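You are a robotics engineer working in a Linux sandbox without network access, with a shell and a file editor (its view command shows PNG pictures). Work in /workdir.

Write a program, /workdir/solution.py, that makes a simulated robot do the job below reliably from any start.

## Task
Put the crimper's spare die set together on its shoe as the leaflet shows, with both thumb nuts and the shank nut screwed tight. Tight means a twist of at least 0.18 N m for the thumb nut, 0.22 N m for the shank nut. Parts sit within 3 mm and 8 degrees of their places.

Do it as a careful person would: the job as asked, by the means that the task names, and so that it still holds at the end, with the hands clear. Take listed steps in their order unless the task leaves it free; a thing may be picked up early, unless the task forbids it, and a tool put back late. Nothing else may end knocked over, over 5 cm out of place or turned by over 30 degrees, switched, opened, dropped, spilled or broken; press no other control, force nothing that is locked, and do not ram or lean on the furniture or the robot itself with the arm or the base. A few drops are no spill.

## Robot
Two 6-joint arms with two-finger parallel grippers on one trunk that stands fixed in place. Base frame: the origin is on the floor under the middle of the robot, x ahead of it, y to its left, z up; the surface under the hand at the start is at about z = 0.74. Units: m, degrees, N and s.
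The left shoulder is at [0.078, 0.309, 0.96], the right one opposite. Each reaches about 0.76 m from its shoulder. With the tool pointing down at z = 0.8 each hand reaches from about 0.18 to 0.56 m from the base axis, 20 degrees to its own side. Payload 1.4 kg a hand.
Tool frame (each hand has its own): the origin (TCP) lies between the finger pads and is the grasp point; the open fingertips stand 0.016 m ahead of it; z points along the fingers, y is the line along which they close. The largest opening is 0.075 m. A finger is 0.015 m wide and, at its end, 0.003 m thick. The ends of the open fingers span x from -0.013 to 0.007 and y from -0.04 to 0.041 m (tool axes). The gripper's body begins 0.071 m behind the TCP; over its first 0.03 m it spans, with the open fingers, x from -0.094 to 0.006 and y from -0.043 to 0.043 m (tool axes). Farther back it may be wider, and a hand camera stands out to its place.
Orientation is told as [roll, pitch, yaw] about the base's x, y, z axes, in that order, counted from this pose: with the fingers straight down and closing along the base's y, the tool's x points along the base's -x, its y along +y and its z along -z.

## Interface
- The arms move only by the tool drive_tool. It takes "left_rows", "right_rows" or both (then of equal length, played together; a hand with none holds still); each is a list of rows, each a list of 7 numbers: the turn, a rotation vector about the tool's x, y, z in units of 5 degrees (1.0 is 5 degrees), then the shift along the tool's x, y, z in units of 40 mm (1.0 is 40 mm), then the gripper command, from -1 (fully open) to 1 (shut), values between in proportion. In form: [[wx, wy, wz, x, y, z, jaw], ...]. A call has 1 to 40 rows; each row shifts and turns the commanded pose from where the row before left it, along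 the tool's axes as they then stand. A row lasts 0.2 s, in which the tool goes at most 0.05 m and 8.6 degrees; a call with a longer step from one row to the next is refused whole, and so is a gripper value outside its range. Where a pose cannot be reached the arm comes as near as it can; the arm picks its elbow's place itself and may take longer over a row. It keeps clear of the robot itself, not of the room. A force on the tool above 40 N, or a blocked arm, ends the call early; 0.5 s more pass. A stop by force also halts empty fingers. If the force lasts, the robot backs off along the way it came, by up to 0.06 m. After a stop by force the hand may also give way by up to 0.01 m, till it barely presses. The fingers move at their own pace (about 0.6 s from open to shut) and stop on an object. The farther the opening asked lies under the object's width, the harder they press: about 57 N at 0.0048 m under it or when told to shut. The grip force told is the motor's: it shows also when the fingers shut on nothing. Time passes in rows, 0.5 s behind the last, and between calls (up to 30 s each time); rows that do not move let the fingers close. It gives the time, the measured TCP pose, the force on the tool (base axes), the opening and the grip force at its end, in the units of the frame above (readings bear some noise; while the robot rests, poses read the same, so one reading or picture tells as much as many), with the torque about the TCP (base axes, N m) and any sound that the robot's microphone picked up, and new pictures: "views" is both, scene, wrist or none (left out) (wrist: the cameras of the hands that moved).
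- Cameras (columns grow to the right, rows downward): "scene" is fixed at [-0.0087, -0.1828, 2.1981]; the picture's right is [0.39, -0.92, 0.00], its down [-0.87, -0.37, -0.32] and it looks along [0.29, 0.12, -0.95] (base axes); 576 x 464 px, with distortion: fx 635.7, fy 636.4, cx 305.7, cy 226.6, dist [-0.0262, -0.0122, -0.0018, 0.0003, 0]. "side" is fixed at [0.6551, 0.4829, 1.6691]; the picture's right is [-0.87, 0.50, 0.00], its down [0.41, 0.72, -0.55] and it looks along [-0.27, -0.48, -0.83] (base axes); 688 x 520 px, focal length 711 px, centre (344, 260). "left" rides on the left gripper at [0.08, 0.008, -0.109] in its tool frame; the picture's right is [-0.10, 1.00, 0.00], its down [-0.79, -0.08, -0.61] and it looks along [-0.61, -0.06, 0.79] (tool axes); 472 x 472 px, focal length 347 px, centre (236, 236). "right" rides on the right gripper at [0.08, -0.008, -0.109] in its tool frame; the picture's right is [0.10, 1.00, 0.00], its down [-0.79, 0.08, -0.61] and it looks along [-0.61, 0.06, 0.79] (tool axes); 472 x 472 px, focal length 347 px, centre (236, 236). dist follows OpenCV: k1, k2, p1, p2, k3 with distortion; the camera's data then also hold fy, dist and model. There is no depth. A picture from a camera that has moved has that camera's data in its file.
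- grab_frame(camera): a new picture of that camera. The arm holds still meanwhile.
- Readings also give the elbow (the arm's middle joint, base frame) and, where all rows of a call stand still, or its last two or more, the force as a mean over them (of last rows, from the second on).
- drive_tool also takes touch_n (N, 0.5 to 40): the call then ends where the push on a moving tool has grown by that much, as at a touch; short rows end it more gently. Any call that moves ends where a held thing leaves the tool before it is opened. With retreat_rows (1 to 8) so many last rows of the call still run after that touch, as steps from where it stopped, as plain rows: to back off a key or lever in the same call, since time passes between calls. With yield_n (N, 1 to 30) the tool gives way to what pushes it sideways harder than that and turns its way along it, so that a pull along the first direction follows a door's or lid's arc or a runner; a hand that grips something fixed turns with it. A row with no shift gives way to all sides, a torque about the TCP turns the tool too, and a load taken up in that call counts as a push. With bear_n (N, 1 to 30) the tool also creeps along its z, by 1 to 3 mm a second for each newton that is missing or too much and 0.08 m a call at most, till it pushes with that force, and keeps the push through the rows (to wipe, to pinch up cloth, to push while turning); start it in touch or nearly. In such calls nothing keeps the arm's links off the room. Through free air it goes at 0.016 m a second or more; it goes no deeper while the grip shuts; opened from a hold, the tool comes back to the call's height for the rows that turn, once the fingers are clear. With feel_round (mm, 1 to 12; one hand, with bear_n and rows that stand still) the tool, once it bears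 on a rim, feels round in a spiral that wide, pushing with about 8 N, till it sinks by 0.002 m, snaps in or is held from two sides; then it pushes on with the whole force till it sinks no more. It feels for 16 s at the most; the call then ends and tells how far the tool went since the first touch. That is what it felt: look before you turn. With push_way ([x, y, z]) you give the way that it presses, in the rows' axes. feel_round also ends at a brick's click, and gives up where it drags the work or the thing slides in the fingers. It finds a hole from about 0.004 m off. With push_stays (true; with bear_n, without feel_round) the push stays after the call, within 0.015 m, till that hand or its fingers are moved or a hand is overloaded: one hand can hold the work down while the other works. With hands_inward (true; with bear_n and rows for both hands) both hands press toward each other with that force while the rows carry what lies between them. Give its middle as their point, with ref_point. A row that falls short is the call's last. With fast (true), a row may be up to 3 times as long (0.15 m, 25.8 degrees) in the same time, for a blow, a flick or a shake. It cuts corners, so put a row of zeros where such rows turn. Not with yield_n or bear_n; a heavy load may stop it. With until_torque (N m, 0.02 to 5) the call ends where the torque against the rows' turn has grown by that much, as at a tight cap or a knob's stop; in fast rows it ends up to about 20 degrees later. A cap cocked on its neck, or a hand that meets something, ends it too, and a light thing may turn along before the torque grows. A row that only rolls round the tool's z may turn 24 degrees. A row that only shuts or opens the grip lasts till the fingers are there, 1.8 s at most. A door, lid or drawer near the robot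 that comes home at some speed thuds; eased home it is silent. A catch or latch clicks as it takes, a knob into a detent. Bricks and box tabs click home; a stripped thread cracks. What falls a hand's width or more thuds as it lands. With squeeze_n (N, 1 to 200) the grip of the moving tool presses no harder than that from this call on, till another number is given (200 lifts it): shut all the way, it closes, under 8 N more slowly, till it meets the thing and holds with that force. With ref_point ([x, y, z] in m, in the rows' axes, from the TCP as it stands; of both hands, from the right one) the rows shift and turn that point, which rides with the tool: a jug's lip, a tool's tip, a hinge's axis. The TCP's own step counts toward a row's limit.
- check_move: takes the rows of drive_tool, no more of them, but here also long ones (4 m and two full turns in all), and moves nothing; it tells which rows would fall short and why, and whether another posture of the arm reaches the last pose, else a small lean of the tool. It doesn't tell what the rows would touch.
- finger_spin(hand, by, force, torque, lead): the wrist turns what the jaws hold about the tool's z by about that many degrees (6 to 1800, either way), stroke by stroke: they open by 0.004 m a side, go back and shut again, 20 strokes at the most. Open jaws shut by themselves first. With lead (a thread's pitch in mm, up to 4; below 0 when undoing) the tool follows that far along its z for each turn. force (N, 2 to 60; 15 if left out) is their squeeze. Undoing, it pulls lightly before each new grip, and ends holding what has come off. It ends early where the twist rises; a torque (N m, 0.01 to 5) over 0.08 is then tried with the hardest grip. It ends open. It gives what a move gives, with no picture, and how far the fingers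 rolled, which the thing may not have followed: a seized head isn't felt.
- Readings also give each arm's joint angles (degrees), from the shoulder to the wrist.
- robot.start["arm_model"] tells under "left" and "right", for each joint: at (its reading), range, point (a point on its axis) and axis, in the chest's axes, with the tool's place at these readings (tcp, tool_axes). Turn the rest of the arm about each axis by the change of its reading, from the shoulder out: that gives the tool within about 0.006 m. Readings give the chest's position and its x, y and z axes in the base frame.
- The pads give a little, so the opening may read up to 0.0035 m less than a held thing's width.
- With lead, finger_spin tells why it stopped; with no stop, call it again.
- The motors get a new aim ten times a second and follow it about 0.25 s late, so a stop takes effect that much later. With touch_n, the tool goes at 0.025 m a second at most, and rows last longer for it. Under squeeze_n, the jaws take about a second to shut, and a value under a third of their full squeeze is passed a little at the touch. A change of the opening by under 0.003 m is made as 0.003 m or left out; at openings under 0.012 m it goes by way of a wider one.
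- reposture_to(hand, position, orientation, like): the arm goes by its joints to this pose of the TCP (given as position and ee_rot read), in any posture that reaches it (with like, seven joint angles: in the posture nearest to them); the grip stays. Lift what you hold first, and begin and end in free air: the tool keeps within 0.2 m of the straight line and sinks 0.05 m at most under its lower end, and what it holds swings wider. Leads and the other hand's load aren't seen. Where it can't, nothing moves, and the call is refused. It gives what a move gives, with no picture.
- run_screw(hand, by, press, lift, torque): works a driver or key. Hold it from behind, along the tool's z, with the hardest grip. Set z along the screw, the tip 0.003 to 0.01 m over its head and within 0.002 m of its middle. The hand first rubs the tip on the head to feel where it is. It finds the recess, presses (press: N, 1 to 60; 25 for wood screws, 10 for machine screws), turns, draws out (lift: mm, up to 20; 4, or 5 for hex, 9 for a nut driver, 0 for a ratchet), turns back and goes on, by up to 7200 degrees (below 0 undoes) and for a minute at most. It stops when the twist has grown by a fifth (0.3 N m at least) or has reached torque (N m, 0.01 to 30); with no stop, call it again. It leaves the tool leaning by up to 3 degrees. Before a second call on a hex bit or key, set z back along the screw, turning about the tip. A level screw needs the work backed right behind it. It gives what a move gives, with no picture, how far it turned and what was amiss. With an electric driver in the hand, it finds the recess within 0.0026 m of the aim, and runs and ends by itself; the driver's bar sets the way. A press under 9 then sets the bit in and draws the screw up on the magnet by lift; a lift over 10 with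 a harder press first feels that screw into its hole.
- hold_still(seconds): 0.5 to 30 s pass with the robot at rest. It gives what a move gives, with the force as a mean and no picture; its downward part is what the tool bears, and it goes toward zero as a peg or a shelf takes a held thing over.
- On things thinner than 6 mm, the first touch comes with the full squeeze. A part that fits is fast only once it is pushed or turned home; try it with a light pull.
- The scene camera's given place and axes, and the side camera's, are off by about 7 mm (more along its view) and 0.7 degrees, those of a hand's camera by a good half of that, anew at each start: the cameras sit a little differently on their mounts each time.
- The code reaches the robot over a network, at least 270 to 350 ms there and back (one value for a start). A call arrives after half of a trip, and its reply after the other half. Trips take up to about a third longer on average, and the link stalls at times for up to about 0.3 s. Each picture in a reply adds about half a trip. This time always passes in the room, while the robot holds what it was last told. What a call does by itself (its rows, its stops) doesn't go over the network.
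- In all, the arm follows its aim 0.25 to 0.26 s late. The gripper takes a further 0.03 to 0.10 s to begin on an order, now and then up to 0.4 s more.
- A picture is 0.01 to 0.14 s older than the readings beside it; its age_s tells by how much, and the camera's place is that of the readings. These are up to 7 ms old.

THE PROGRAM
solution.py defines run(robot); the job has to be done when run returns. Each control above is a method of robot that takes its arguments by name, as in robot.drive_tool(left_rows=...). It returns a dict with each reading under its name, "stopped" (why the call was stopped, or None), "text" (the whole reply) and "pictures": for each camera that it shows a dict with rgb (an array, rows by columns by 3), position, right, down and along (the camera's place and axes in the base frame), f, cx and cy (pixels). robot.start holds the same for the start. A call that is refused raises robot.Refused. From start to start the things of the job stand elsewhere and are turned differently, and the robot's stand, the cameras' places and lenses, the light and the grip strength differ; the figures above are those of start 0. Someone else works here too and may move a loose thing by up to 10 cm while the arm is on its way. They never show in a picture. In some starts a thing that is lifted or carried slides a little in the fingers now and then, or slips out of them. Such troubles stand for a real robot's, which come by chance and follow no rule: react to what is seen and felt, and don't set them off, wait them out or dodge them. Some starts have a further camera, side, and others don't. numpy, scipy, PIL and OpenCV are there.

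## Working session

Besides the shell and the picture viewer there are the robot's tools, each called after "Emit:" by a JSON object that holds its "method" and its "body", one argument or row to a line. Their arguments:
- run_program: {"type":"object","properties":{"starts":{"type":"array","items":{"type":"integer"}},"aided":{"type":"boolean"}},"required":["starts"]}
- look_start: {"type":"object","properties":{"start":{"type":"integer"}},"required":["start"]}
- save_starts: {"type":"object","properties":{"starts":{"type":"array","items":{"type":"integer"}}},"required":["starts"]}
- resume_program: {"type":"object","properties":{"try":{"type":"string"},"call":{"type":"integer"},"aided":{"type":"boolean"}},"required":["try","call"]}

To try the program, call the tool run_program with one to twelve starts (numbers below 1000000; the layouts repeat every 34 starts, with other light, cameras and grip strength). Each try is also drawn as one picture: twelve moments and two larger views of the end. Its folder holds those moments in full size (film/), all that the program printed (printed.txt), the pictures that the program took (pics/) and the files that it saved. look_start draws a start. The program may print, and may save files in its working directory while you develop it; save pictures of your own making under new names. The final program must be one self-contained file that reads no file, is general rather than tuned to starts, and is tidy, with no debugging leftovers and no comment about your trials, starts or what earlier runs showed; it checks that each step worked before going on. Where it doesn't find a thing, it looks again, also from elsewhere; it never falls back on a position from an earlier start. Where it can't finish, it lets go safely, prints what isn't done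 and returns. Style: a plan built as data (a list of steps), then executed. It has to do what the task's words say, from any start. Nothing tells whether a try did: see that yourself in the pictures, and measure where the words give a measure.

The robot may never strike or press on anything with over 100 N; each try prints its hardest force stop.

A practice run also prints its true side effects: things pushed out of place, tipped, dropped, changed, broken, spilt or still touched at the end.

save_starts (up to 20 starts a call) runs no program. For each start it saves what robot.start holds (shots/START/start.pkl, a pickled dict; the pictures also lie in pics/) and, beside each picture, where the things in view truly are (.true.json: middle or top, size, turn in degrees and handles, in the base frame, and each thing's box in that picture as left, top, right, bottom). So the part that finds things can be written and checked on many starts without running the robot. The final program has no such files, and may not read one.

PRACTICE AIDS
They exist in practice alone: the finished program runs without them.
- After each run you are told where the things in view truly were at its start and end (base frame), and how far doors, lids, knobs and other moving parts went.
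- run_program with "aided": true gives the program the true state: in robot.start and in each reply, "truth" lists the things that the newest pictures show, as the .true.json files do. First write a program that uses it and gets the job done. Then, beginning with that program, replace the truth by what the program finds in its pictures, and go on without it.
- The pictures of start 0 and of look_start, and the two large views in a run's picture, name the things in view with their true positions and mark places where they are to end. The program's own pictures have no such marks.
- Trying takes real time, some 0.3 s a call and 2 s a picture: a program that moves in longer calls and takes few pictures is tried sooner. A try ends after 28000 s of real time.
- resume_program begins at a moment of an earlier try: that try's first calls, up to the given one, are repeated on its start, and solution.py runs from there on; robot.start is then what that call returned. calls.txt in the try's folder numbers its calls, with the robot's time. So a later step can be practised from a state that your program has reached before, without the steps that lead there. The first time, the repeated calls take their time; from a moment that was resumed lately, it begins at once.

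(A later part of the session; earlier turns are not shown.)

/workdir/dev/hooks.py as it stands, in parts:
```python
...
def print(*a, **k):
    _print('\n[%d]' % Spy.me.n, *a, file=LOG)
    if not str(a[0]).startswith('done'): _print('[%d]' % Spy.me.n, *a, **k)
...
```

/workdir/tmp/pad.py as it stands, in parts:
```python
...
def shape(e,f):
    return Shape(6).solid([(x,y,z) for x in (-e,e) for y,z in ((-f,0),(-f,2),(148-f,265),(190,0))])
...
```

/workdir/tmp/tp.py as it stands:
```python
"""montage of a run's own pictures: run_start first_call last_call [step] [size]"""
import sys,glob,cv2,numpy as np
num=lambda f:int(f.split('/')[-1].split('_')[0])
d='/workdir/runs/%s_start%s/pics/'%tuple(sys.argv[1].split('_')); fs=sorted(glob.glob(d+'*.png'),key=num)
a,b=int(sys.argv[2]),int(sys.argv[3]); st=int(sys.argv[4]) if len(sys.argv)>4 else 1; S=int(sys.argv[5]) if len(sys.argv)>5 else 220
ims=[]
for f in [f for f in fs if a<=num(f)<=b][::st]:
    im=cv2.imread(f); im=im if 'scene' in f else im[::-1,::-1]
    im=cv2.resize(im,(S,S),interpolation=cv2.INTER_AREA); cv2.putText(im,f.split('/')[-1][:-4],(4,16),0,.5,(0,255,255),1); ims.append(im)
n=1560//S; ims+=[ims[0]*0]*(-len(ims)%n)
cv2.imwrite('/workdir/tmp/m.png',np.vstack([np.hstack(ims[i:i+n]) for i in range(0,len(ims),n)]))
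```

View /workdir/tmp/mv052.png

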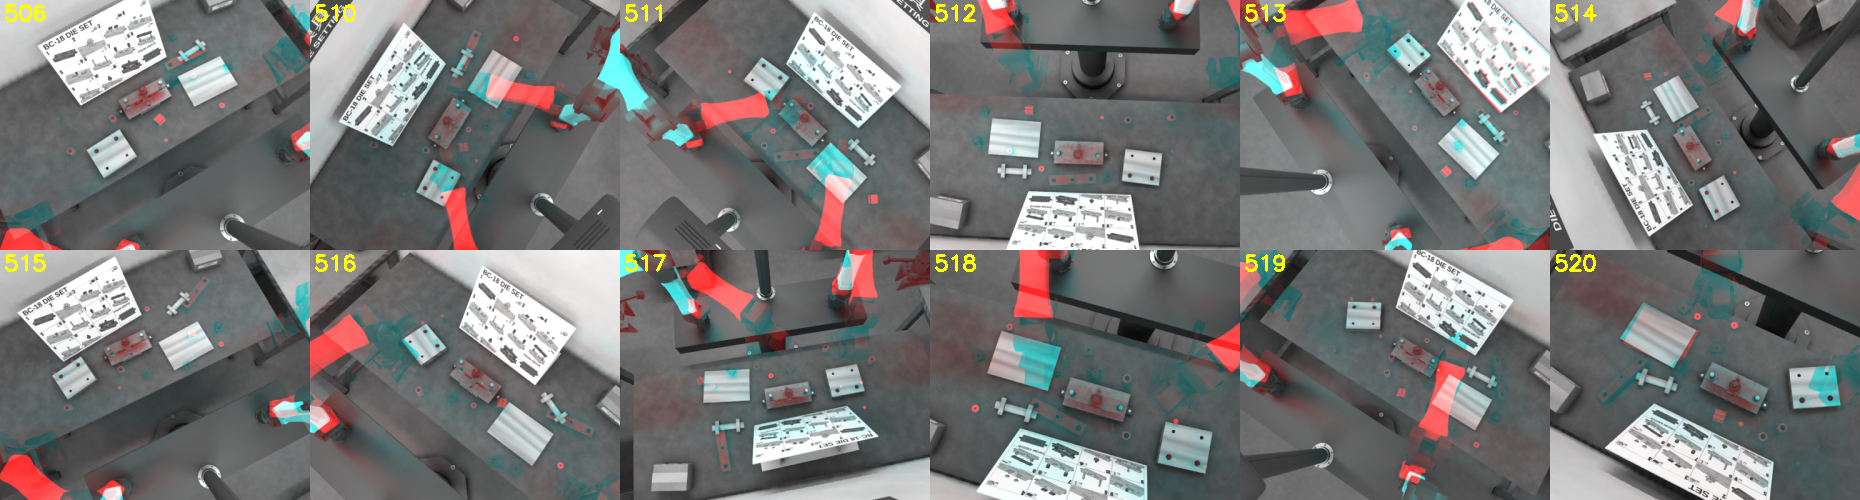

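View /workdir/tmp/m518.png

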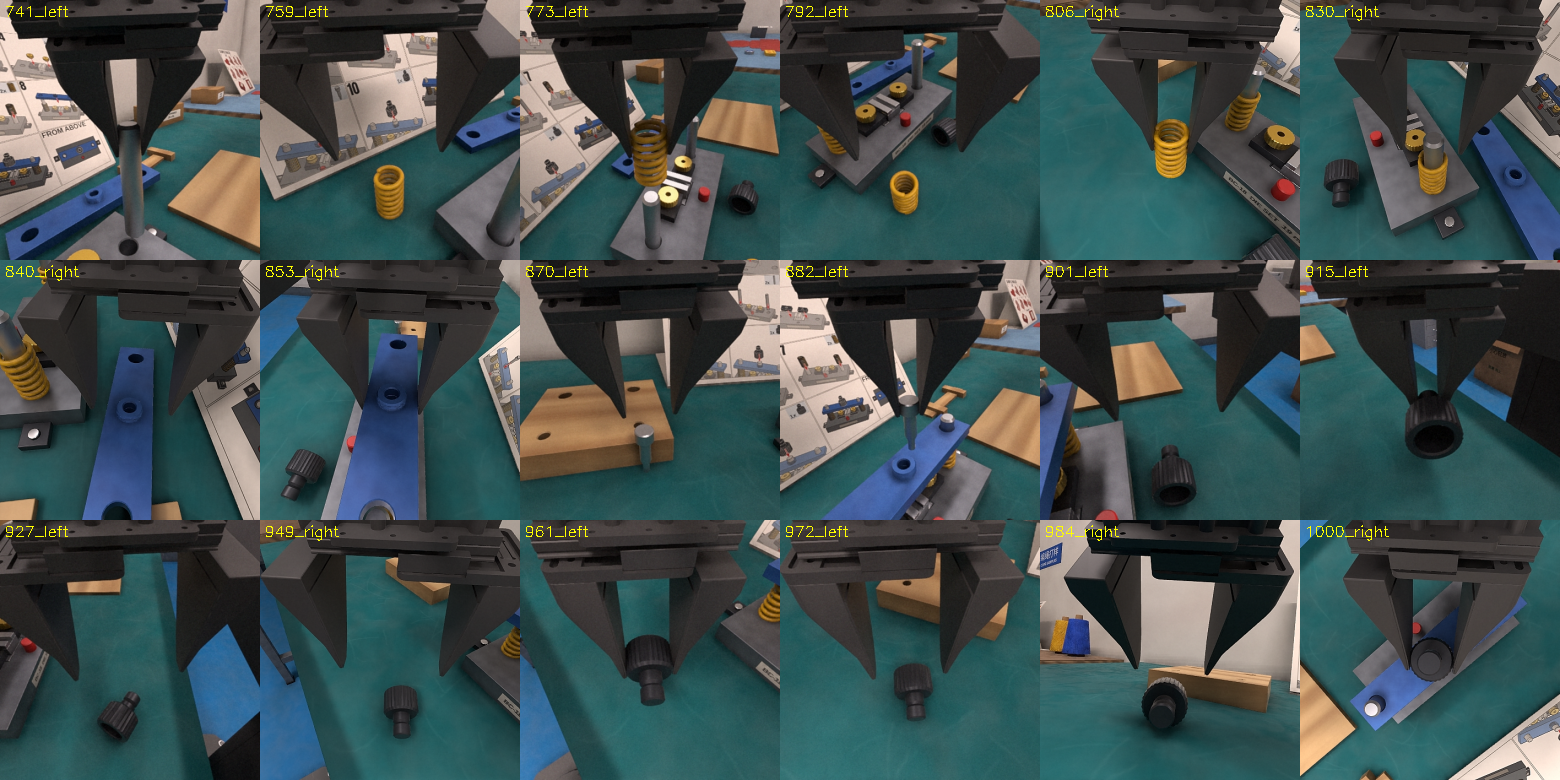

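View /workdir/tmp/m517.png

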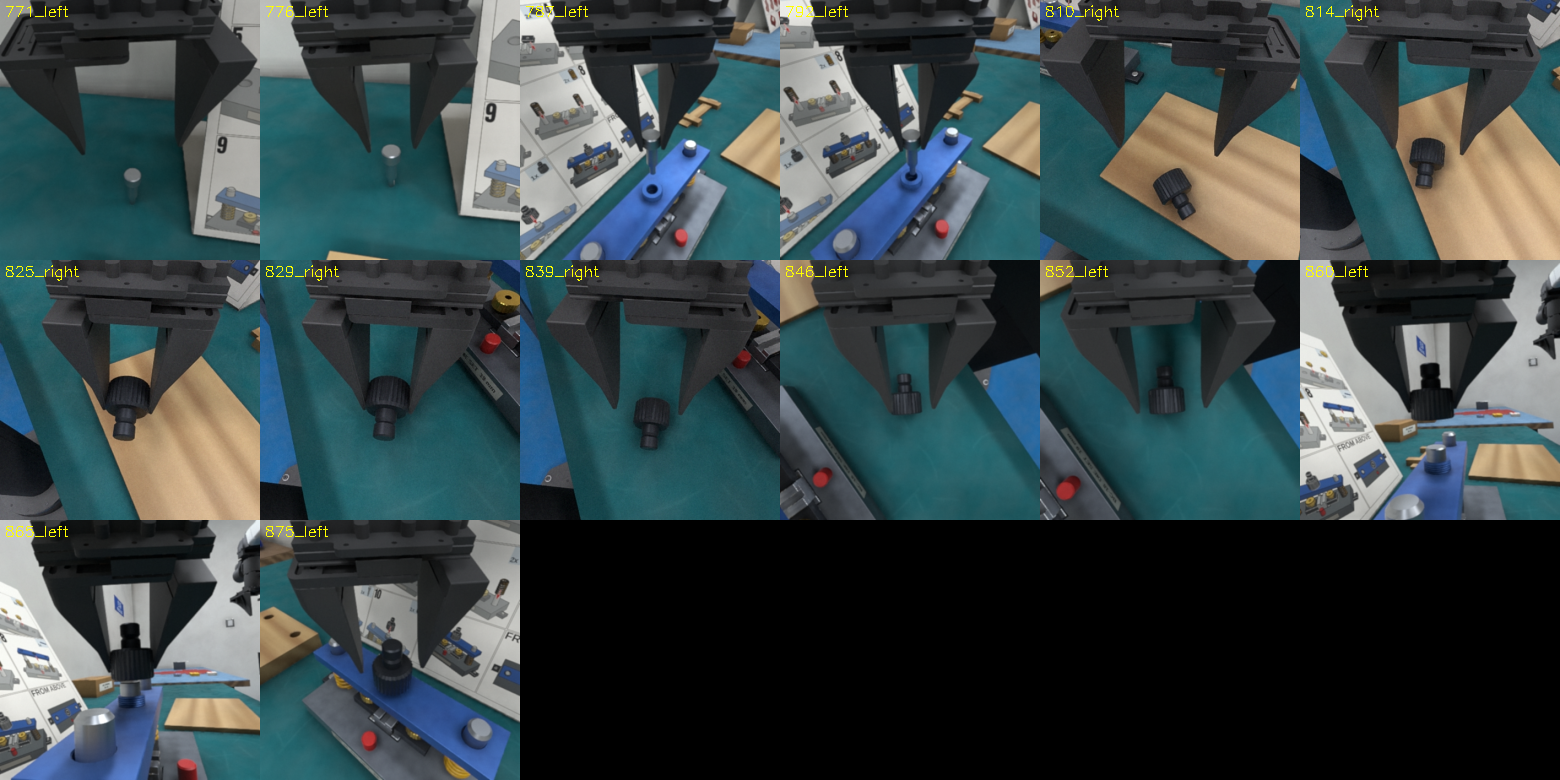

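```bash
cd /workdir && cat runs/052_start513/printed.txt | tail -12; ls runs/052_start513/pics/*.png | sed 's/.*\///' | sort -n | tail -90 | tr '\n' ' '; python tmp/tp.py 052_513 1010 1200 1 195
```

```text
thumb nut tight on the right stud: the thumb nut has slipped
done: thumb nut tight on the right stud
done: stop pin in the front hole
done: pillar in the left hole
done: pillar in the right hole
done: spring over the left pillar
done: spring over the right pillar
punch plate on the pillars: the left arm stopped: stopped in row 4 (left hand): the held thing left the tool; the commanded pose is now the measured one
done: punch plate on the pillars
punch through the boss: the left arm stopped: stopped in row 2 (left hand): the force on the tool passed its limit at 40 N (the readings are from after the stop); the commanded pose is now the measured one
done: punch through the boss
done: shank nut tight on the boss
796_left.png 821_left.png 825_left.png 827_left.png 829_left.png 832_left.png 837_left.png 839_left.png 841_left.png 844_left.png 852_left.png 855_left.png 857_left.png 859_left.png 862_left.png 867_left.png 869_left.png 871_left.png 875_left.png 886_left.png 889_left.png 899_left.png 902_left.png 904_left.png 906_left.png 909_left.png 917_left.png 919_left.png 921_left.png 924_left.png 932_left.png 935_left.png 938_left.png 940_left.png 943_left.png 948_left.png 950_left.png 952_left.png 955_left.png 971_left.png 974_left.png 976_left.png 978_left.png 981_left.png 986_left.png 988_left.png 990_left.png 993_left.png 1005_left.png 1009_left.png 1011_left.png 1013_left.png 1016_left.png 1021_left.png 1030_right.png 1032_right.png 1035_left.png 1037_left.png 1041_left.png 1047_left.png 1049_left.png 1051_left.png 1054_left.png 1062_left.png 1065_left.png 1067_left.png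 1069_left.png 1072_left.png 1078_left.png 1080_left.png 1082_left.png 1085_left.png 1103_right.png 1106_right.png 1108_right.png 1111_right.png 1116_right.png 1118_right.png 1120_right.png 1123_right.png 1130_right.png 1134_left.png 1141_left.png 1158_left.png 1176_left.png 1195_left.png 1214_left.png 1230_left.png 1241_left.png 1265_left.png 
```

View /workdir/tmp/m.png

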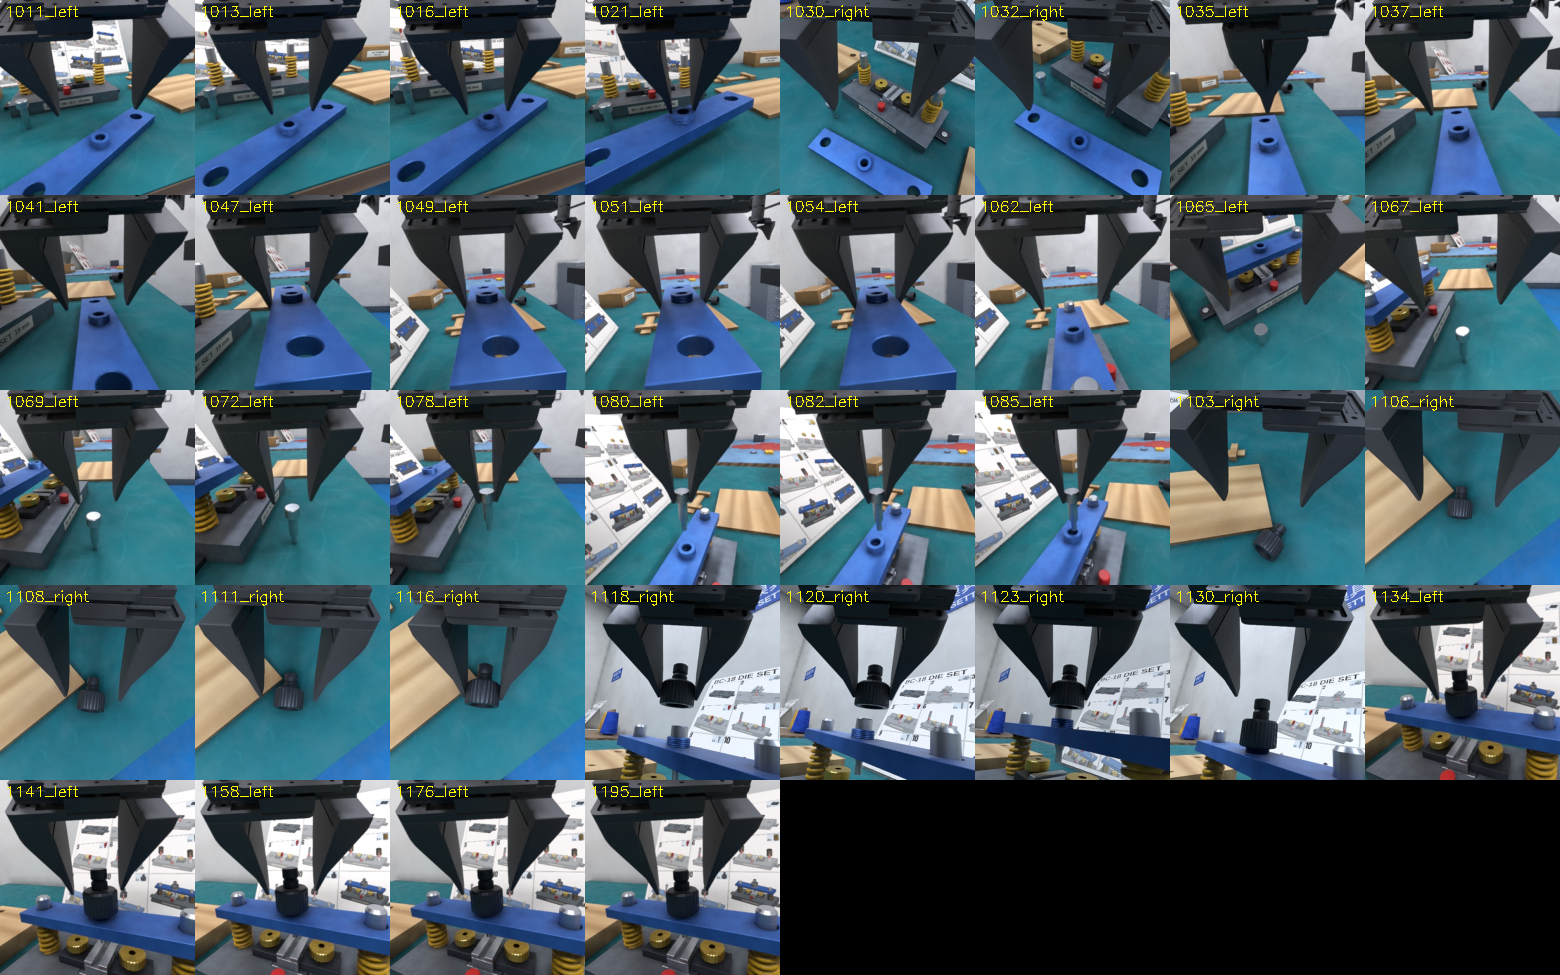

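View /workdir/runs/052_start513/film.png

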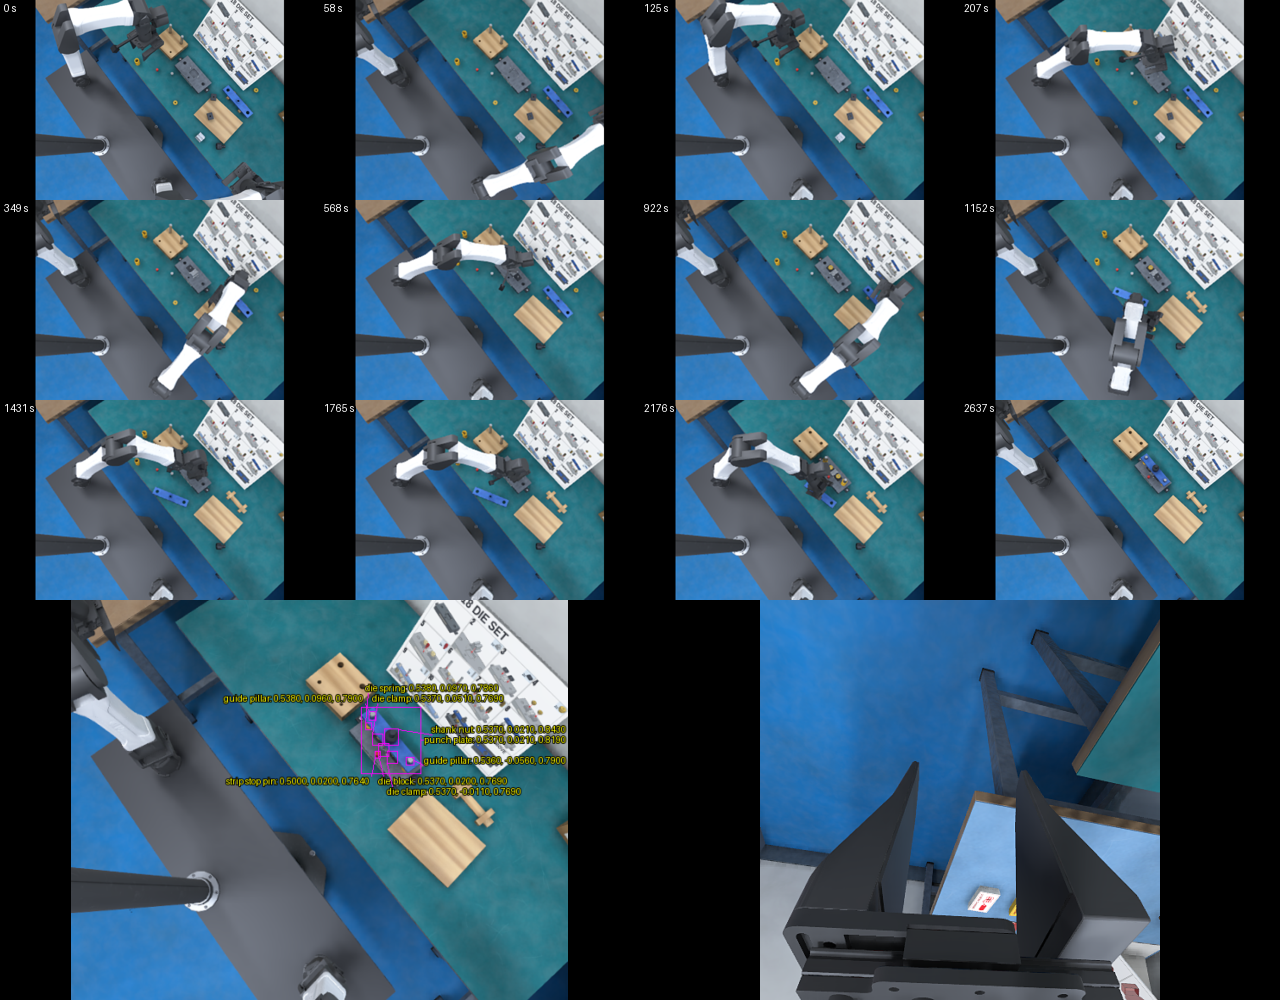

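```bash
cd /workdir && ls parts && grep -n "punch" parts/*.py | head -60; awk '$2>2200 && $2<2330' runs/052_start513/calls.txt | tr '\n' ';'
```

```text
10_geometry.py
20_shapes.py
25_kinds.py
30_pictures.py
40_estimate.py
50_arm.py
55_terrain.py
60_world.py
65_finder.py
70_planner.py
75_routes.py
78_scout.py
80_worker.py
85_screwing.py
90_plan.py
parts/20_shapes.py:213:    "punch plate": plate_shape(),
parts/20_shapes.py:214:    "punch": Shape(1.2, 0.82).lathe((2.8, 0), (2.8, 10)).lathe((2.8, 10), (4.9, 14), (4.9, 37))
parts/25_kinds.py:123:PLATE = Kind("punch plate", SHAPES["punch plate"], ("blue",),
parts/25_kinds.py:128:PUNCH = Kind("punch", SHAPES["punch"], ("grey",),
parts/90_plan.py:35:    Step("punch plate on the pillars", PLATE, SHOE, (0, DIE_LINE, 69), entry=28, sunk=6),
parts/90_plan.py:36:    Step("punch through the boss", PUNCH, PLATE, (0, 0, -17), entry=37, sunk=5),
995 2201.4 s drive_tool;996 2202.9 s drive_tool;997 2204.3 s drive_tool;998 2206.2 s drive_tool;999 2208.1 s drive_tool;1000 2208.5 s grab_frame;1001 2212.6 s drive_tool;1002 2214.4 s drive_tool;1003 2214.8 s grab_frame;1004 2219.8 s drive_tool;1005 2220.1 s grab_frame;1006 2222.1 s drive_tool;1007 2222.5 s grab_frame;1008 2224.2 s drive_tool;1009 2225.4 s drive_tool;1010 2225.8 s grab_frame;1011 2227.5 s drive_tool;1012 2228.9 s drive_tool;1013 2230.3 s drive_tool;1014 2232.3 s drive_tool;1015 2234.2 s drive_tool;1016 2234.5 s grab_frame;1017 2237.5 s drive_tool;1018 2237.9 s grab_frame;1019 2239.8 s drive_tool;1020 2240.2 s grab_frame;1021 2242.3 s drive_tool;1022 2243.5 s drive_tool;1023 2243.8 s grab_frame;1024 2245.6 s drive_tool;1025 2246.9 s drive_tool;1026 2248.3 s drive_tool;1027 2249.8 s drive_tool;1028 2251.2 s drive_tool;1029 2252.7 s drive_tool;1030 2254.1 s drive_tool;1031 2255.6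 s drive_tool;1032 2257.1 s drive_tool;1033 2258.5 s drive_tool;1034 2259.6 s drive_tool;1035 2261.1 s drive_tool;1036 2263.0 s drive_tool;1037 2264.2 s reposture_to;1038 2270.3 s drive_tool;1039 2271.4 s reposture_to;1040 2274.8 s drive_tool;1041 2275.1 s grab_frame;1042 2307.5 s drive_tool;1043 2307.8 s grab_frame;1044 2309.7 s drive_tool;1045 2310.0 s grab_frame;1046 2311.7 s drive_tool;1047 2312.9 s drive_tool;1048 2313.2 s grab_frame;1049 2315.1 s drive_tool;1050 2316.4 s drive_tool;1051 2318.5 s drive_tool;1052 2320.4 s drive_tool;1053 2320.8 s grab_frame;1054 2326.2 s drive_tool;1055 2326.6 s grab_frame;1056 2329.0 s drive_tool;1057 2329.5 s grab_frame;
```

```bash
cd /workdir && cat parts/80_worker.py
```

```text
# ------------------------------------------------------------------ handling

class Worker(Scout):
    """Picks parts up and puts them down."""

    SWING = np.array([0.04, 0, 0, 0, 0.04, 0.06]) * DEG

    @staticmethod
    def rise(arm, mm, pace=0.4):
        """Go straight up as far as the arm reaches."""
        T = forward(arm.side, arm.wanted)
        path = (arm.solve(raised(T, height), 0) for height in np.linspace(0, mm, int(mm / 12) + 2)[1:])
        arm.move(list(itertools.takewhile(lambda q: q is not None, path)), pace)

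    def glide(self, arm, target, within, sight):
        """Come down to target(), on a slant so that no joint has to turn back, and centre there."""
        def stage(above):
            return arm.reach(raised(target(), above)) - self.SWING * above

        arm.move([stage(20), stage(13)], 0.5, 0.6)
        sight()
        arm.move([stage(6)], 0.4, 0.5)
        arm.move([stage(0)], 0.4)
        sight()
        self.centre(arm, target, within)

    @staticmethod
    def centre(arm, target, within):
        for _ in range(4):
            miss = (apply(target(), arm.tip) - apply(arm.pose, arm.tip))[:2]
            if length(miss) < within * MM:
                break
            arm.inch(miss)

    @staticmethod
    def descend(arm, target, height):
        """Bring the open fingers from height mm above target() down to it."""
        arm.move([arm.reach(backed(target(), each)) for each in np.linspace(height, 2, 3)[1:]], 0.4)
        for _ in range(4):
            left = gap(arm.pose, target())[2] / MM
            if abs(left) < 1.2:
                break
            arm.move([arm.reach(raised(forward(arm.side, arm.wanted), -np.clip(left, -3, 3)))], 0.4)

    def approach(self, part, hold, within):
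        """Bring the hand down to a hold, guided by pictures; fingers that are shut may hide the part."""
        arm, world, planned = hold.arm, self.world, part.pose
        clear = hold.headroom(part.shape, planned)

        def target():
            return hold.tool(part.pose)

        def sight():
            world.look(arm)
            step = gap(part.pose, planned)
            if hold.opening and not part.match or length(step[:3]) > 15 * MM or length(step[3:]) > 12 * DEG:
                raise Trouble(f"the {part.kind.name} is not where it was")

        self.travel(arm, arm.reach(hold.lead_in(part.shape, planned)))
        arm.opening = hold.opening
        sight()
        self.glide(arm, lambda: backed(target(), clear), within, sight)
        self.descend(arm, target, clear)

    def pick(self, part, hold):
        self.approach(part, hold, min((hold.opening / MM - hold.grip.pinch.width) / 6, 1.5))
        part.T = part.T @ hold.turn
        self.grasp(hold.arm, part, hold.grip.pinch)
        self.rise(hold.arm, 40)
        self.check_hold(hold.arm)

    def shove(self, part):
        hold, part.pushed = Shover(self.world, part).best()
        dev('\nSHOVE', part.kind.name, hold.arm.side, part.middle * 1000, 'by', part.pushed / MM, 'cost', float(hold.cost))
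        arm, arm.opening = hold.arm, hold.opening
        self.approach(part, hold, 1.0)
        start = forward(arm.side, arm.wanted)
        arm.move([arm.reach(shifted(*part.pushed * share) @ start) for share in np.linspace(0, 1, 6)[1:]], 0.2)
        self.world.put(part, shifted(*part.pushed) @ part.pose, spread(10, 10))
        self.rise(arm, 40)

    def turn_over(self, plate):
        turner = Turner(self.world, plate)
        swing = turner.swing(plate.pose)
        if not swing:
            return self.transfer(plate, turner.roomy_seat())
        hold, path = swing
        arm = hold.arm
        dev('\nTURN', hold.arm.side, plate.middle * 1000, 'cost', float(hold.cost))
        self.approach(plate, hold, 1.5)
        plate.known = False
        arm.drive(arm.relax() + arm.pause() + arm.fingers(0.0) + arm.pause(6), squeeze_n=10)
        arm.move(path, 0.25)
        arm.drive(arm.fingers(hold.opening) + arm.pause(2))
        self.rise(arm, 40)

    def grasp(self, arm, part, pinch):
        """Shut the fingers on a part, which squares it up between them; one taken by a round boss may swivel."""
        arm.pinch, spare = pinch, arm.opening
        arm.drive(arm.relax() + arm.pause() + arm.fingers(0.0) + arm.pause(2), squeeze_n=200)
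        if not arm.gripping or arm.width / MM > pinch.width + 2:
            arm.drive(arm.fingers(spare) + arm.pause(2))
            raise Trouble(f"the {part.kind.name} is not between the fingers")
        T = invert(arm.pose) @ part.pose
        centre = np.array(pinch.centre) * MM
        across = np.cross(Y, np.cross(T[:3, 2], Y)) if pinch.round else Y
        now = T[:3, 2] if pinch.round else T[:3, :3] @ pinch.axis
        R = rotation(np.cross(now, across / length(across))) @ T[:3, :3]
        T = pose(R, apply(T, centre) * (1, 0, 1) - R @ centre)
        swivel = 5 if pinch.round and not part.kind.round else 0
        doubt = spread((0.8, 0.3, 0.8), (0.7, 1, 0.7)) + recast(spread(0, (0, 0, swivel)), R)
        self.world.filter.attach(part, arm.joints, T, recast(doubt, lever=-R @ centre))
        arm.held = part

    def check_hold(self, arm):
        """Look how the part sits in the fingers."""
        for _ in range(2):
            if arm.gripping:
                self.world.look(arm)
                if arm.held.match:
                    return
        raise Trouble(f"the {arm.held.kind.name} has slipped")

    def release(self, arm, opening):
        part, rows = arm.held, arm.relax()
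        self.world.put(part, part.pose, spread(1.5, 2))
        arm.held = None
        arm.drive(rows + arm.fingers(opening) + arm.pause(2))

    @staticmethod
    def stir(arm, T, radius):
        """Rows that circle once about T, pressing lightly."""
        angles = np.linspace(0, 2.5 * np.pi, 11)
        circle = [shifted(*(radius * MM * np.array([np.cos(a), np.sin(a)]))) @ T for a in angles] if radius else []
        return arm.rows([arm.reach(U) for U in [T, *circle, T]], 0.3, push=1.0) + arm.pause()

    def work_in(self, arm, target, lowest, sunk=np.inf):
        """Press the held part down to lowest mm over target(), stirring if it sticks above sunk; gives its height."""
        def height():
            return gap(arm.pose, target())[2] / MM

        for radius in (0, 2, 3.5):
            before = np.inf
            while lowest + 1 < height() < before - 1.5:
                before = height()
                arm.drive(self.stir(arm, raised(target(), max(before - 7, lowest - 3)), radius if before > sunk else 0))
                dev('in', radius * (before > sunk), height())
        return height()

    def place(self, seat, hold):
        """Bring the held part over its seat and down into it, and let go."""
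        arm, part = hold.arm, hold.arm.held
        planned = part.T[:3, 2]

        def target():
            return seat.pose @ hold.turn @ invert(part.T)

        def sight():
            self.check_hold(arm)
            if length(part.T[:3, 2] - planned) > 12 * DEG:
                raise Trouble(f"the {part.kind.name} has turned in the fingers")

        self.travel(arm, arm.reach(raised(target(), seat.entry + 27)))
        sight()
        for _ in range(4):
            self.glide(arm, lambda: raised(target(), seat.entry + 3.5), seat.play, sight)
            dev('over', gap(arm.pose, target()) / U6)
            height = self.work_in(arm, target, hold.drop, seat.sunk)
            if height < max(seat.sunk, hold.drop + 1):
                break
            arm.drive(arm.relax())
            self.rise(arm, seat.entry + 16 - height)
        else:
            raise Trouble(f"the {part.kind.name} does not go in")
        self.release(arm, hold.opening)
        doubt = spread((0.7, 0.7, 4), (1.5, 1.5, 3)) if seat.entry else spread((2, 2, 0.5), (0.5, 0.5, 3))
        self.world.put(part, seat.pose @ hold.turn, doubt)
        self.rise(arm, 40)
        self.world.look(arm)

    def transfer(self, part, goal, waiting=()):
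        """Take a part to goal or to the next stop on its way there.

        If that cannot be, a part that hinders it is moved, or else it is looked at afresh and then pushed.
        """
        self.inspect(part, part.views)
        if part.kind is PLATE and part.pose[2, 2] < -0.5 and goal and goal.T[2, 2] > 0:
            return self.turn_over(part)
        planner = Planner(self.world, part)
        try:
            hold, seat = planner.first_transfer(goal)
        except Blocked:
            other = in_the_way(self.world, part, goal, (*waiting, part))
            if other:
                return self.transfer(other, None, (*waiting, part))
            if not self.world.mishaps:
                self.shove(part)
            part.known, self.world.mishaps = False, []
            return
        dev_plan(self, part, hold, seat is goal)
        self.pick(part, hold)
        seat, hold = planner.placing(hold.arm, seat)
        dev_plan(self, part, hold, seat is goal)
        self.place(seat, hold)

    def set_down(self, arm):
        """Lower what the arm holds onto free table by touch, however it sits in the fingers."""
        part = arm.held
        seat, hold = Planner(self.world, part).placing(arm, None)
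        T = seat.pose @ hold.turn @ invert(part.T)
        self.travel(arm, arm.reach(raised(T, 30)))
        self.work_in(arm, lambda: T, -10)
        self.release(arm, hold.opening)
        part.known = False

    def recover(self):
        """Get the hands empty and up, after whatever went wrong.

        Fingers that have lost a part may have shut on what it was to go over, and must not carry that off.
        """
        for arm in list(self.busy):
            arm.drive(arm.relax() + arm.pause())
            part, tip = arm.held, apply(arm.pose, Z[None] * FINGERTIP * MM)
            height = tip[0, 2] - self.world.terrain().height(tip, 5)[0]
            if part and (arm.gripping or arm.width > 2 * MM and height > 2 * part.kind.middle[2]):
                self.set_down(arm)
            elif part:
                self.world.put(part, raised(part.pose, (TABLE - part.pose[2, 3]) / MM), spread(30, 30))
                part.known, arm.held = False, None
            if arm.opening < arm.width - 2 * MM:
                arm.drive(arm.fingers(arm.width + 12 * MM) + arm.pause(2))
            self.rise(arm, 40)
```

```bash
cd /workdir && cat parts/90_plan.py; cat parts/50_arm.py
```

```text
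# ------------------------------------------------------------------ the job

@dataclass
class Step:
    """Seat a part at a point (mm) of the shoe or the plate, and screw it tight if a torque (N m) is given."""
    task: str
    part: Kind
    on: Kind
    at: tuple
    entry: float
    sunk: float
    drops: tuple = (0,)
    play: float = 1.0
    torque: float = 0.0

    @property
    def T(self):
        return shifted(*np.array(self.at) * MM)


SIDES = (("left", -1), ("right", 1))
PLAN = [
    Step("die block in its pocket", BLOCK, SHOE, (0, DIE_LINE, 18), entry=6, sunk=2.5, play=0.7),
    *(Step(f"clamp on the {side} stud", CLAMP, SHOE, (sign * STUD_OFFSET, DIE_LINE, 24),
           entry=19, sunk=12, drops=(0, 8)) for side, sign in SIDES),
    *(Step(f"thumb nut tight on the {side} stud", THUMB_NUT, SHOE, (sign * STUD_OFFSET, DIE_LINE, 34),
           entry=9, sunk=6.6, drops=(4.5,), torque=0.33) for side, sign in SIDES),
    Step("stop pin in the front hole", PIN, SHOE, (0, PIN_LINE, 11), entry=13, sunk=4, play=0.7),
    *(Step(f"pillar in the {side} hole", PILLAR, SHOE, (sign * PILLAR_OFFSET, DIE_LINE, 4), entry=20, sunk=4)
      for side, sign in SIDES),
    *(Step(f"spring over the {side} pillar", SPRING, SHOE, (sign * PILLAR_OFFSET, DIE_LINE, 24),
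           entry=73, sunk=20, drops=(0, 10)) for side, sign in SIDES),
    Step("punch plate on the pillars", PLATE, SHOE, (0, DIE_LINE, 69), entry=28, sunk=6),
    Step("punch through the boss", PUNCH, PLATE, (0, 0, -17), entry=37, sunk=5),
    Step("shank nut tight on the boss", SHANK_NUT, PLATE, (0, 0, 12), entry=18, sunk=7, drops=(6,), torque=0.45),
]


class Fitter(Worker):
    """Carries out the steps of the plan."""

    TRIES = 16
    OVER_SHOE = Shape(9).block((-97, 97), (-43, 43), (SHOE_TOP, 150))
    upset = False

    def fetch_early(self):
        """Bring out a part that those before it in the plan would wall in; tells whether there is none."""
        world, ghosts, before = self.world, [], {}
        places = {SHOE: world.shoe.pose}
        for step in PLAN:
            before[step.part] = list(ghosts)
            places[step.part] = places[step.on] @ step.T
            ghosts.append(Thing(step.part, places[step.part]))
        self.search()
        for part in world.loose():
            if length(part.middle - world.shoe.middle) < 0.2 and walled_in(world, part, before[part.kind]):
                self.transfer(part, None)
                return False
        return True

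    def sits(self, part, seat, above):
        """Whether the part is down in its seat, at most above mm too high; in doubt it is seen from other sides."""
        earlier = [arm.pose for arm in self.busy]
        for look in range(3):
            if look:
                self.world.unsettle(part, 3)
                self.inspect(part, earlier)
            aside, height, angle = part.kind.miss(part.pose, seat.pose)
            dev('sits', aside, height, angle)
            if aside > 6 or abs(height) > 15:
                break
            if part.match and -2.5 < height < above and angle < 7.5:
                return True
        return False

    def advance(self, step, seat):
        """Bring a step one move nearer to its end; tells whether it is done."""
        self.search(step.part, seat)
        parts = [part for part in self.world.known([step.part]) if part.seat in (None, seat)]
        if not parts:
            raise Lost(f"the {step.part.name} is not to be found")
        part = min(parts, key=lambda part: length(part.middle - seat.pose[:3, 3]))
        for other in self.world.loose():
            if other is not part and self.OVER_SHOE.contains(apply(other.T, other.shape.points)).any():
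                self.transfer(other, None)
                return False
        if not part.seat and not self.sits(part, seat, step.sunk + 2 if step.torque else 2.5):
            self.transfer(part, seat)
            return False
        if step.torque:
            Screwer(self, part, seat).tighten(step.torque)
            if not self.sits(part, seat, 2.5):
                raise Trouble(f"the {step.part.name} is tight but not down")
        part.seat = seat
        return True

    def carry_out(self, step):
        seat = Seat(self.world.all(step.on)[0], step.T, step.entry, step.sunk, step.drops, step.play)
        self.persist(step.task, partial(self.advance, step, seat))

    def persist(self, task, move):
        """Make move after move until the task is done, recovering from those that fail."""
        trouble = Trouble("it does not come to an end")
        for _ in range(self.TRIES):
            try:
                if self.upset:
                    self.recover()
                    self.upset = False
                if move():
                    return
            except Lost:
                raise
            except (Trouble, self.world.robot.Refused) as error:
                self.upset, trouble = True, error
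                self.world.mishaps += [(arm, arm.pose) for arm in self.busy]
                print(f"{task}: {error}")
        raise trouble


def run(robot):
    fitter, left = Fitter(robot), list(PLAN)
    try:
        fitter.survey()
        with suppress(Trouble, robot.Refused):
            fitter.persist("making room", fitter.fetch_early)
        while left:
            fitter.carry_out(left[0])
            print("done:", left.pop(0).task)
    except Exception as error:
        print(f"Stopped, because {error}.  Not done: {'; '.join(step.task for step in left)}.")
    try:
        fitter.recover()
        fitter.park()
    except (Trouble, robot.Refused) as error:
        print(f"The hands could not be put away, because {error}.")


# ------------------------------------------------------------------ arms

def axes_pose(shot):
    u, _, vt = np.linalg.svd(np.c_[shot["right"], shot["down"], shot["along"]])
    return pose(u @ vt, shot["position"])


def read_pose(reply, side):
    R = Rotation.from_euler("xyz", reply[side + "_ee_rot"], degrees=True).as_matrix() @ FINGERS_DOWN
    return pose(R, reply[side + "_position"])


class Arm:
    """Drives one arm along paths of true joint angles.

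    Its joints are springs with friction, so the commanded pose leads the wanted one by what friction,
    the load and any push take up, and by a trim for what the arm was last found to be off.
    """

    OPEN = 0.075
    FRICTION = np.array([0.23, 0.7, 0.42, 0.35, 0.36, 0.36]) * DEG
    STIFFNESS = np.array([80, 80, 80, 10, 10, 10.0])
    NIMBLE = np.array([0, 0, 0, 1, 1, 0])

    def __init__(self, robot, side, filter, pair):
        self.robot, self.side, self.filter, self.pair = robot, side, filter, pair
        self.reply, self.held, self.pinch, self.calibrated = robot.start, None, None, False
        self.opening, self.width = self.OPEN, robot.start[side + "_width"]
        self.joints = filter.add(Joints(side, inverse(side, read_pose(self.reply, side))), Joints.PRIOR)
        self.camera = filter.add(Frame())
        mount = invert(read_pose(self.reply, side)) @ axes_pose(robot.start["pictures"][side])
        filter.attach(self.camera, self.joints, mount, recast(spread((3, 3, 7), 0.3), mount[:3, :3]))
        self._start_afresh()

    def _start_afresh(self):
        self.command, self.sure = read_pose(self.reply, self.side), False
        self.goal, self.lead, self.trim = self.joints.reading, np.zeros(6), np.zeros(6)

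    def make_sure(self):
        """Set the commanded pose outright, so that it is known again."""
        if not self.sure:
            angles = Rotation.from_matrix(self.command[:3, :3] @ FINGERS_DOWN).as_euler("xyz", degrees=True)
            self.note(self.robot.reposture_to(hand=self.side, position=self.command[:3, 3].tolist(),
                                              orientation=angles.tolist()))
            self.sure = True

    @property
    def pose(self):
        return self.joints.pose

    @property
    def wanted(self):
        return self.joints.true(self.goal, self.joints.heading)

    @property
    def gripping(self):
        return self.width / MM > self.pinch.width - 4.5

    def bearing(self, point):
        return np.arctan2(*(point - ARM_BASE[self.side])[1::-1]) / DEG

    def solve(self, T, margin=1.0):
        """True joint angles for the tool at T, or None if that is not within reach by margin degrees."""
        q = inverse(self.side, T)
        if q is not None:
            reading = self.joints.reading_for(q)
            if (np.minimum(reading - JOINT_LOW, JOINT_HIGH - reading) > margin * DEG).all():
                return q
        return None

    def reach(self, T):
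        q = self.solve(T)
        if q is None:
            raise Trouble(f"the {self.side} arm does not reach")
        return q

    def _rows_to(self, reading, push=0.0):
        """Rows that hold the arm at reading, pressing down by push (N)."""
        T, points, axes = chain(self.side, reading)
        weight = self.held.kind.weight if self.held else 0.0
        torques = np.cross(axes, T[:3, 3] - points)[:, 2] * (weight - push)
        q = reading + self.FRICTION * self.lead + self.trim + torques / self.STIFFNESS
        step = gap(forward(self.side, np.clip(q, JOINT_LOW, JOINT_HIGH)), self.command)
        count = int(max(length(step[:3]) / 0.048, length(step[3:]) / (8.3 * DEG))) + 1
        self.goal = reading
        return [self._row(step / count) for _ in range(count)]

    def _row(self, step):
        """The row for a step of the commanded pose, rounded as the robot rounds it."""
        back = self.command[:3, :3].T
        turn, shift = np.round(back @ step[3:] / DEG, 2), np.round(back @ step[:3] / MM, 1)
        self.command = self.command @ pose(rotation(turn * DEG), shift * MM)
        return [*(turn / 5).tolist(), *(shift / 40).tolist(), float(1 - 2 * self.opening / self.OPEN)]

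    def rows(self, path, pace=1.0, push=0.0):
        """Rows through the joint angles of path; at pace 1 the tool goes about 0.2 m a second."""
        rows = []
        for end in path:
            start = self.wanted
            step = gap(forward(self.side, end), forward(self.side, start))
            size = max(length(step[:3]) / 0.04, length(step[3:]) / (7 * DEG), max(abs(end - start)) / (8 * DEG))
            moving = abs(end - start) > 0.06 * DEG
            self.lead[moving] = self.joints.heading[moving] = np.sign(end - start)[moving]
            for q in np.linspace(start, end, int(size / pace) + 2)[1:]:
                rows += self._rows_to(self.joints.reading_for(q, self.joints.heading), push)
        return rows

    def pause(self, count=1):
        return [self._row(np.zeros(6))] * count

    def fingers(self, opening):
        self.opening = min(opening, self.OPEN)
        return self.pause()

    def relax(self):
        """Rows that stop any push and leave the arm where it is."""
        self.lead, self.trim = np.zeros(6), np.zeros(6)
        return self._rows_to(self.joints.reading, self.held.kind.weight if self.held else 0.0)

    def attempt(self, rows, **options):
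        """Play rows; gives the reason if they were cut short, which resets the commanded poses of both arms."""
        for first in range(0, len(rows), 40):
            self.note(self.robot.drive_tool(**{self.side + "_rows": rows[first:first + 40]}, views="none", **options))
            if self.reply["stopped"] or any("out of reach" in key for key in self.reply):
                for arm in self.pair:
                    arm.note(self.reply)
                    arm._start_afresh()
                return self.reply["stopped"] or "out of reach"
        return None

    def drive(self, rows, **options):
        reason = self.attempt(rows, **options)
        if reason:
            raise Trouble(f"the {self.side} arm stopped: {reason}")

    def note(self, reply):
        self.reply, self.width = reply, reply[self.side + "_width"]
        reading = inverse(self.side, read_pose(reply, self.side))
        self.filter.moved(self.joints, self.joints.reading if reading is None else reading)

    def move(self, path, pace=1.0, learn=0.0):
        """Go through free air, and add the share learn of what the arm is then off to the trim."""
        self.drive(self.rows(path, pace) + self.pause())
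        self.trim = np.clip(self.trim + learn * (self.goal - self.joints.reading), -2.5 * DEG, 2.5 * DEG)

    @property
    def tip(self):
        """The point that is steered, in the tool's frame: the foot of what is held, or else the TCP."""
        return self.held.T[:3, 3] if self.held else np.zeros(3)

    def inch(self, shift):
        """Shift the tip a little on the level, by the joints that stick least."""
        T, points, axes = chain(self.side, self.joints.q)
        levers = np.cross(axes, apply(T, self.tip) - points)[:, :2].T
        step = self.NIMBLE * (np.linalg.pinv(levers * self.NIMBLE) @ shift)
        turning = (step * self.lead <= 0) & (abs(step) > 0.05 * DEG)
        self.trim = np.where(turning, self.joints.reading + step - self.goal, self.trim + 0.8 * step)
        self.lead[turning] = self.joints.heading[turning] = np.sign(step)[turning]
        self.drive(self._rows_to(self.goal) + self.pause())

    def picture(self):
        """A picture with the fingers masked; the first ones tell how the camera sits on the hand."""
        picture = Picture(self.robot.grab_frame(camera=self.side)["pictures"][self.side])
        if not self.calibrated:
            match = picture.locate(fingers_shape(self.width), *self.filter.expect(self.joints, self.camera))
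            self.calibrated = match.support > 0.68
            if self.calibrated:
                self.filter.update(self.joints, self.camera, match)
        picture.free = ~picture.silhouette(fingers_shape(self.width), invert(self.camera.T), 2)
        return picture
```

```bash
cd /workdir && cat tmp/mv.py; python - <<'E'
import cv2,glob,numpy as np
for s in (513,520):
    fs=sorted(glob.glob(f'runs/052_start{s}/film/*.png'))
    ims=[cv2.imread(f) for f in fs]
    a,b=cv2.cvtColor(ims[1],6),cv2.cvtColor(ims[-1],6)
    print(s,a.shape)
    cv2.imwrite(f'tmp/sh{s}.png',cv2.resize(np.dstack([b,b,a]),None,fx=1.4,fy=1.4))
x=[cv2.imread(f'tmp/sh{s}.png') for s in (513,520)]
h=max(i.shape[0] for i in x)
cv2.imwrite('tmp/m.png',np.hstack([cv2.copyMakeBorder(i,0,h-i.shape[0],0,0,0) for i in x]))
E
md5sum solution.py
```

```text
"""first against last film frame: what moved shows in colour"""
import sys,glob,cv2,numpy as np
ims=[]
for run in sys.argv[1:]:
  for d in sorted(glob.glob('/workdir/runs/%s_start*'%run)):
    fs=sorted(glob.glob(d+'/film/*.png')); a,b=cv2.imread(fs[0]),cv2.imread(fs[-1])
    cols=np.where(a.max(axis=(0,2))>20)[0]; a,b=a[:,cols[0]:cols[-1]],b[:,cols[0]:cols[-1]]
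    g=lambda x: cv2.cvtColor(x,cv2.COLOR_BGR2GRAY).astype(np.float32)
    A,B=g(a),g(b)
    im=np.clip(np.dstack([B,B,A])*1.2,0,255).astype(np.uint8); im=cv2.resize(im,(310,250),interpolation=cv2.INTER_AREA); cv2.putText(im,d.split('start')[1],(4,20),0,.7,(0,255,255),2); ims.append(im)
n=6; ims+=[ims[0]*0]*(-len(ims)%n)
cv2.imwrite('/workdir/tmp/m.png',np.vstack([np.hstack(ims[i:i+n]) for i in range(0,len(ims),n)]))
513 (400, 640)
520 (400, 640)
c3a9148e2a6b899cce24eb1eb2892135  solution.py
```

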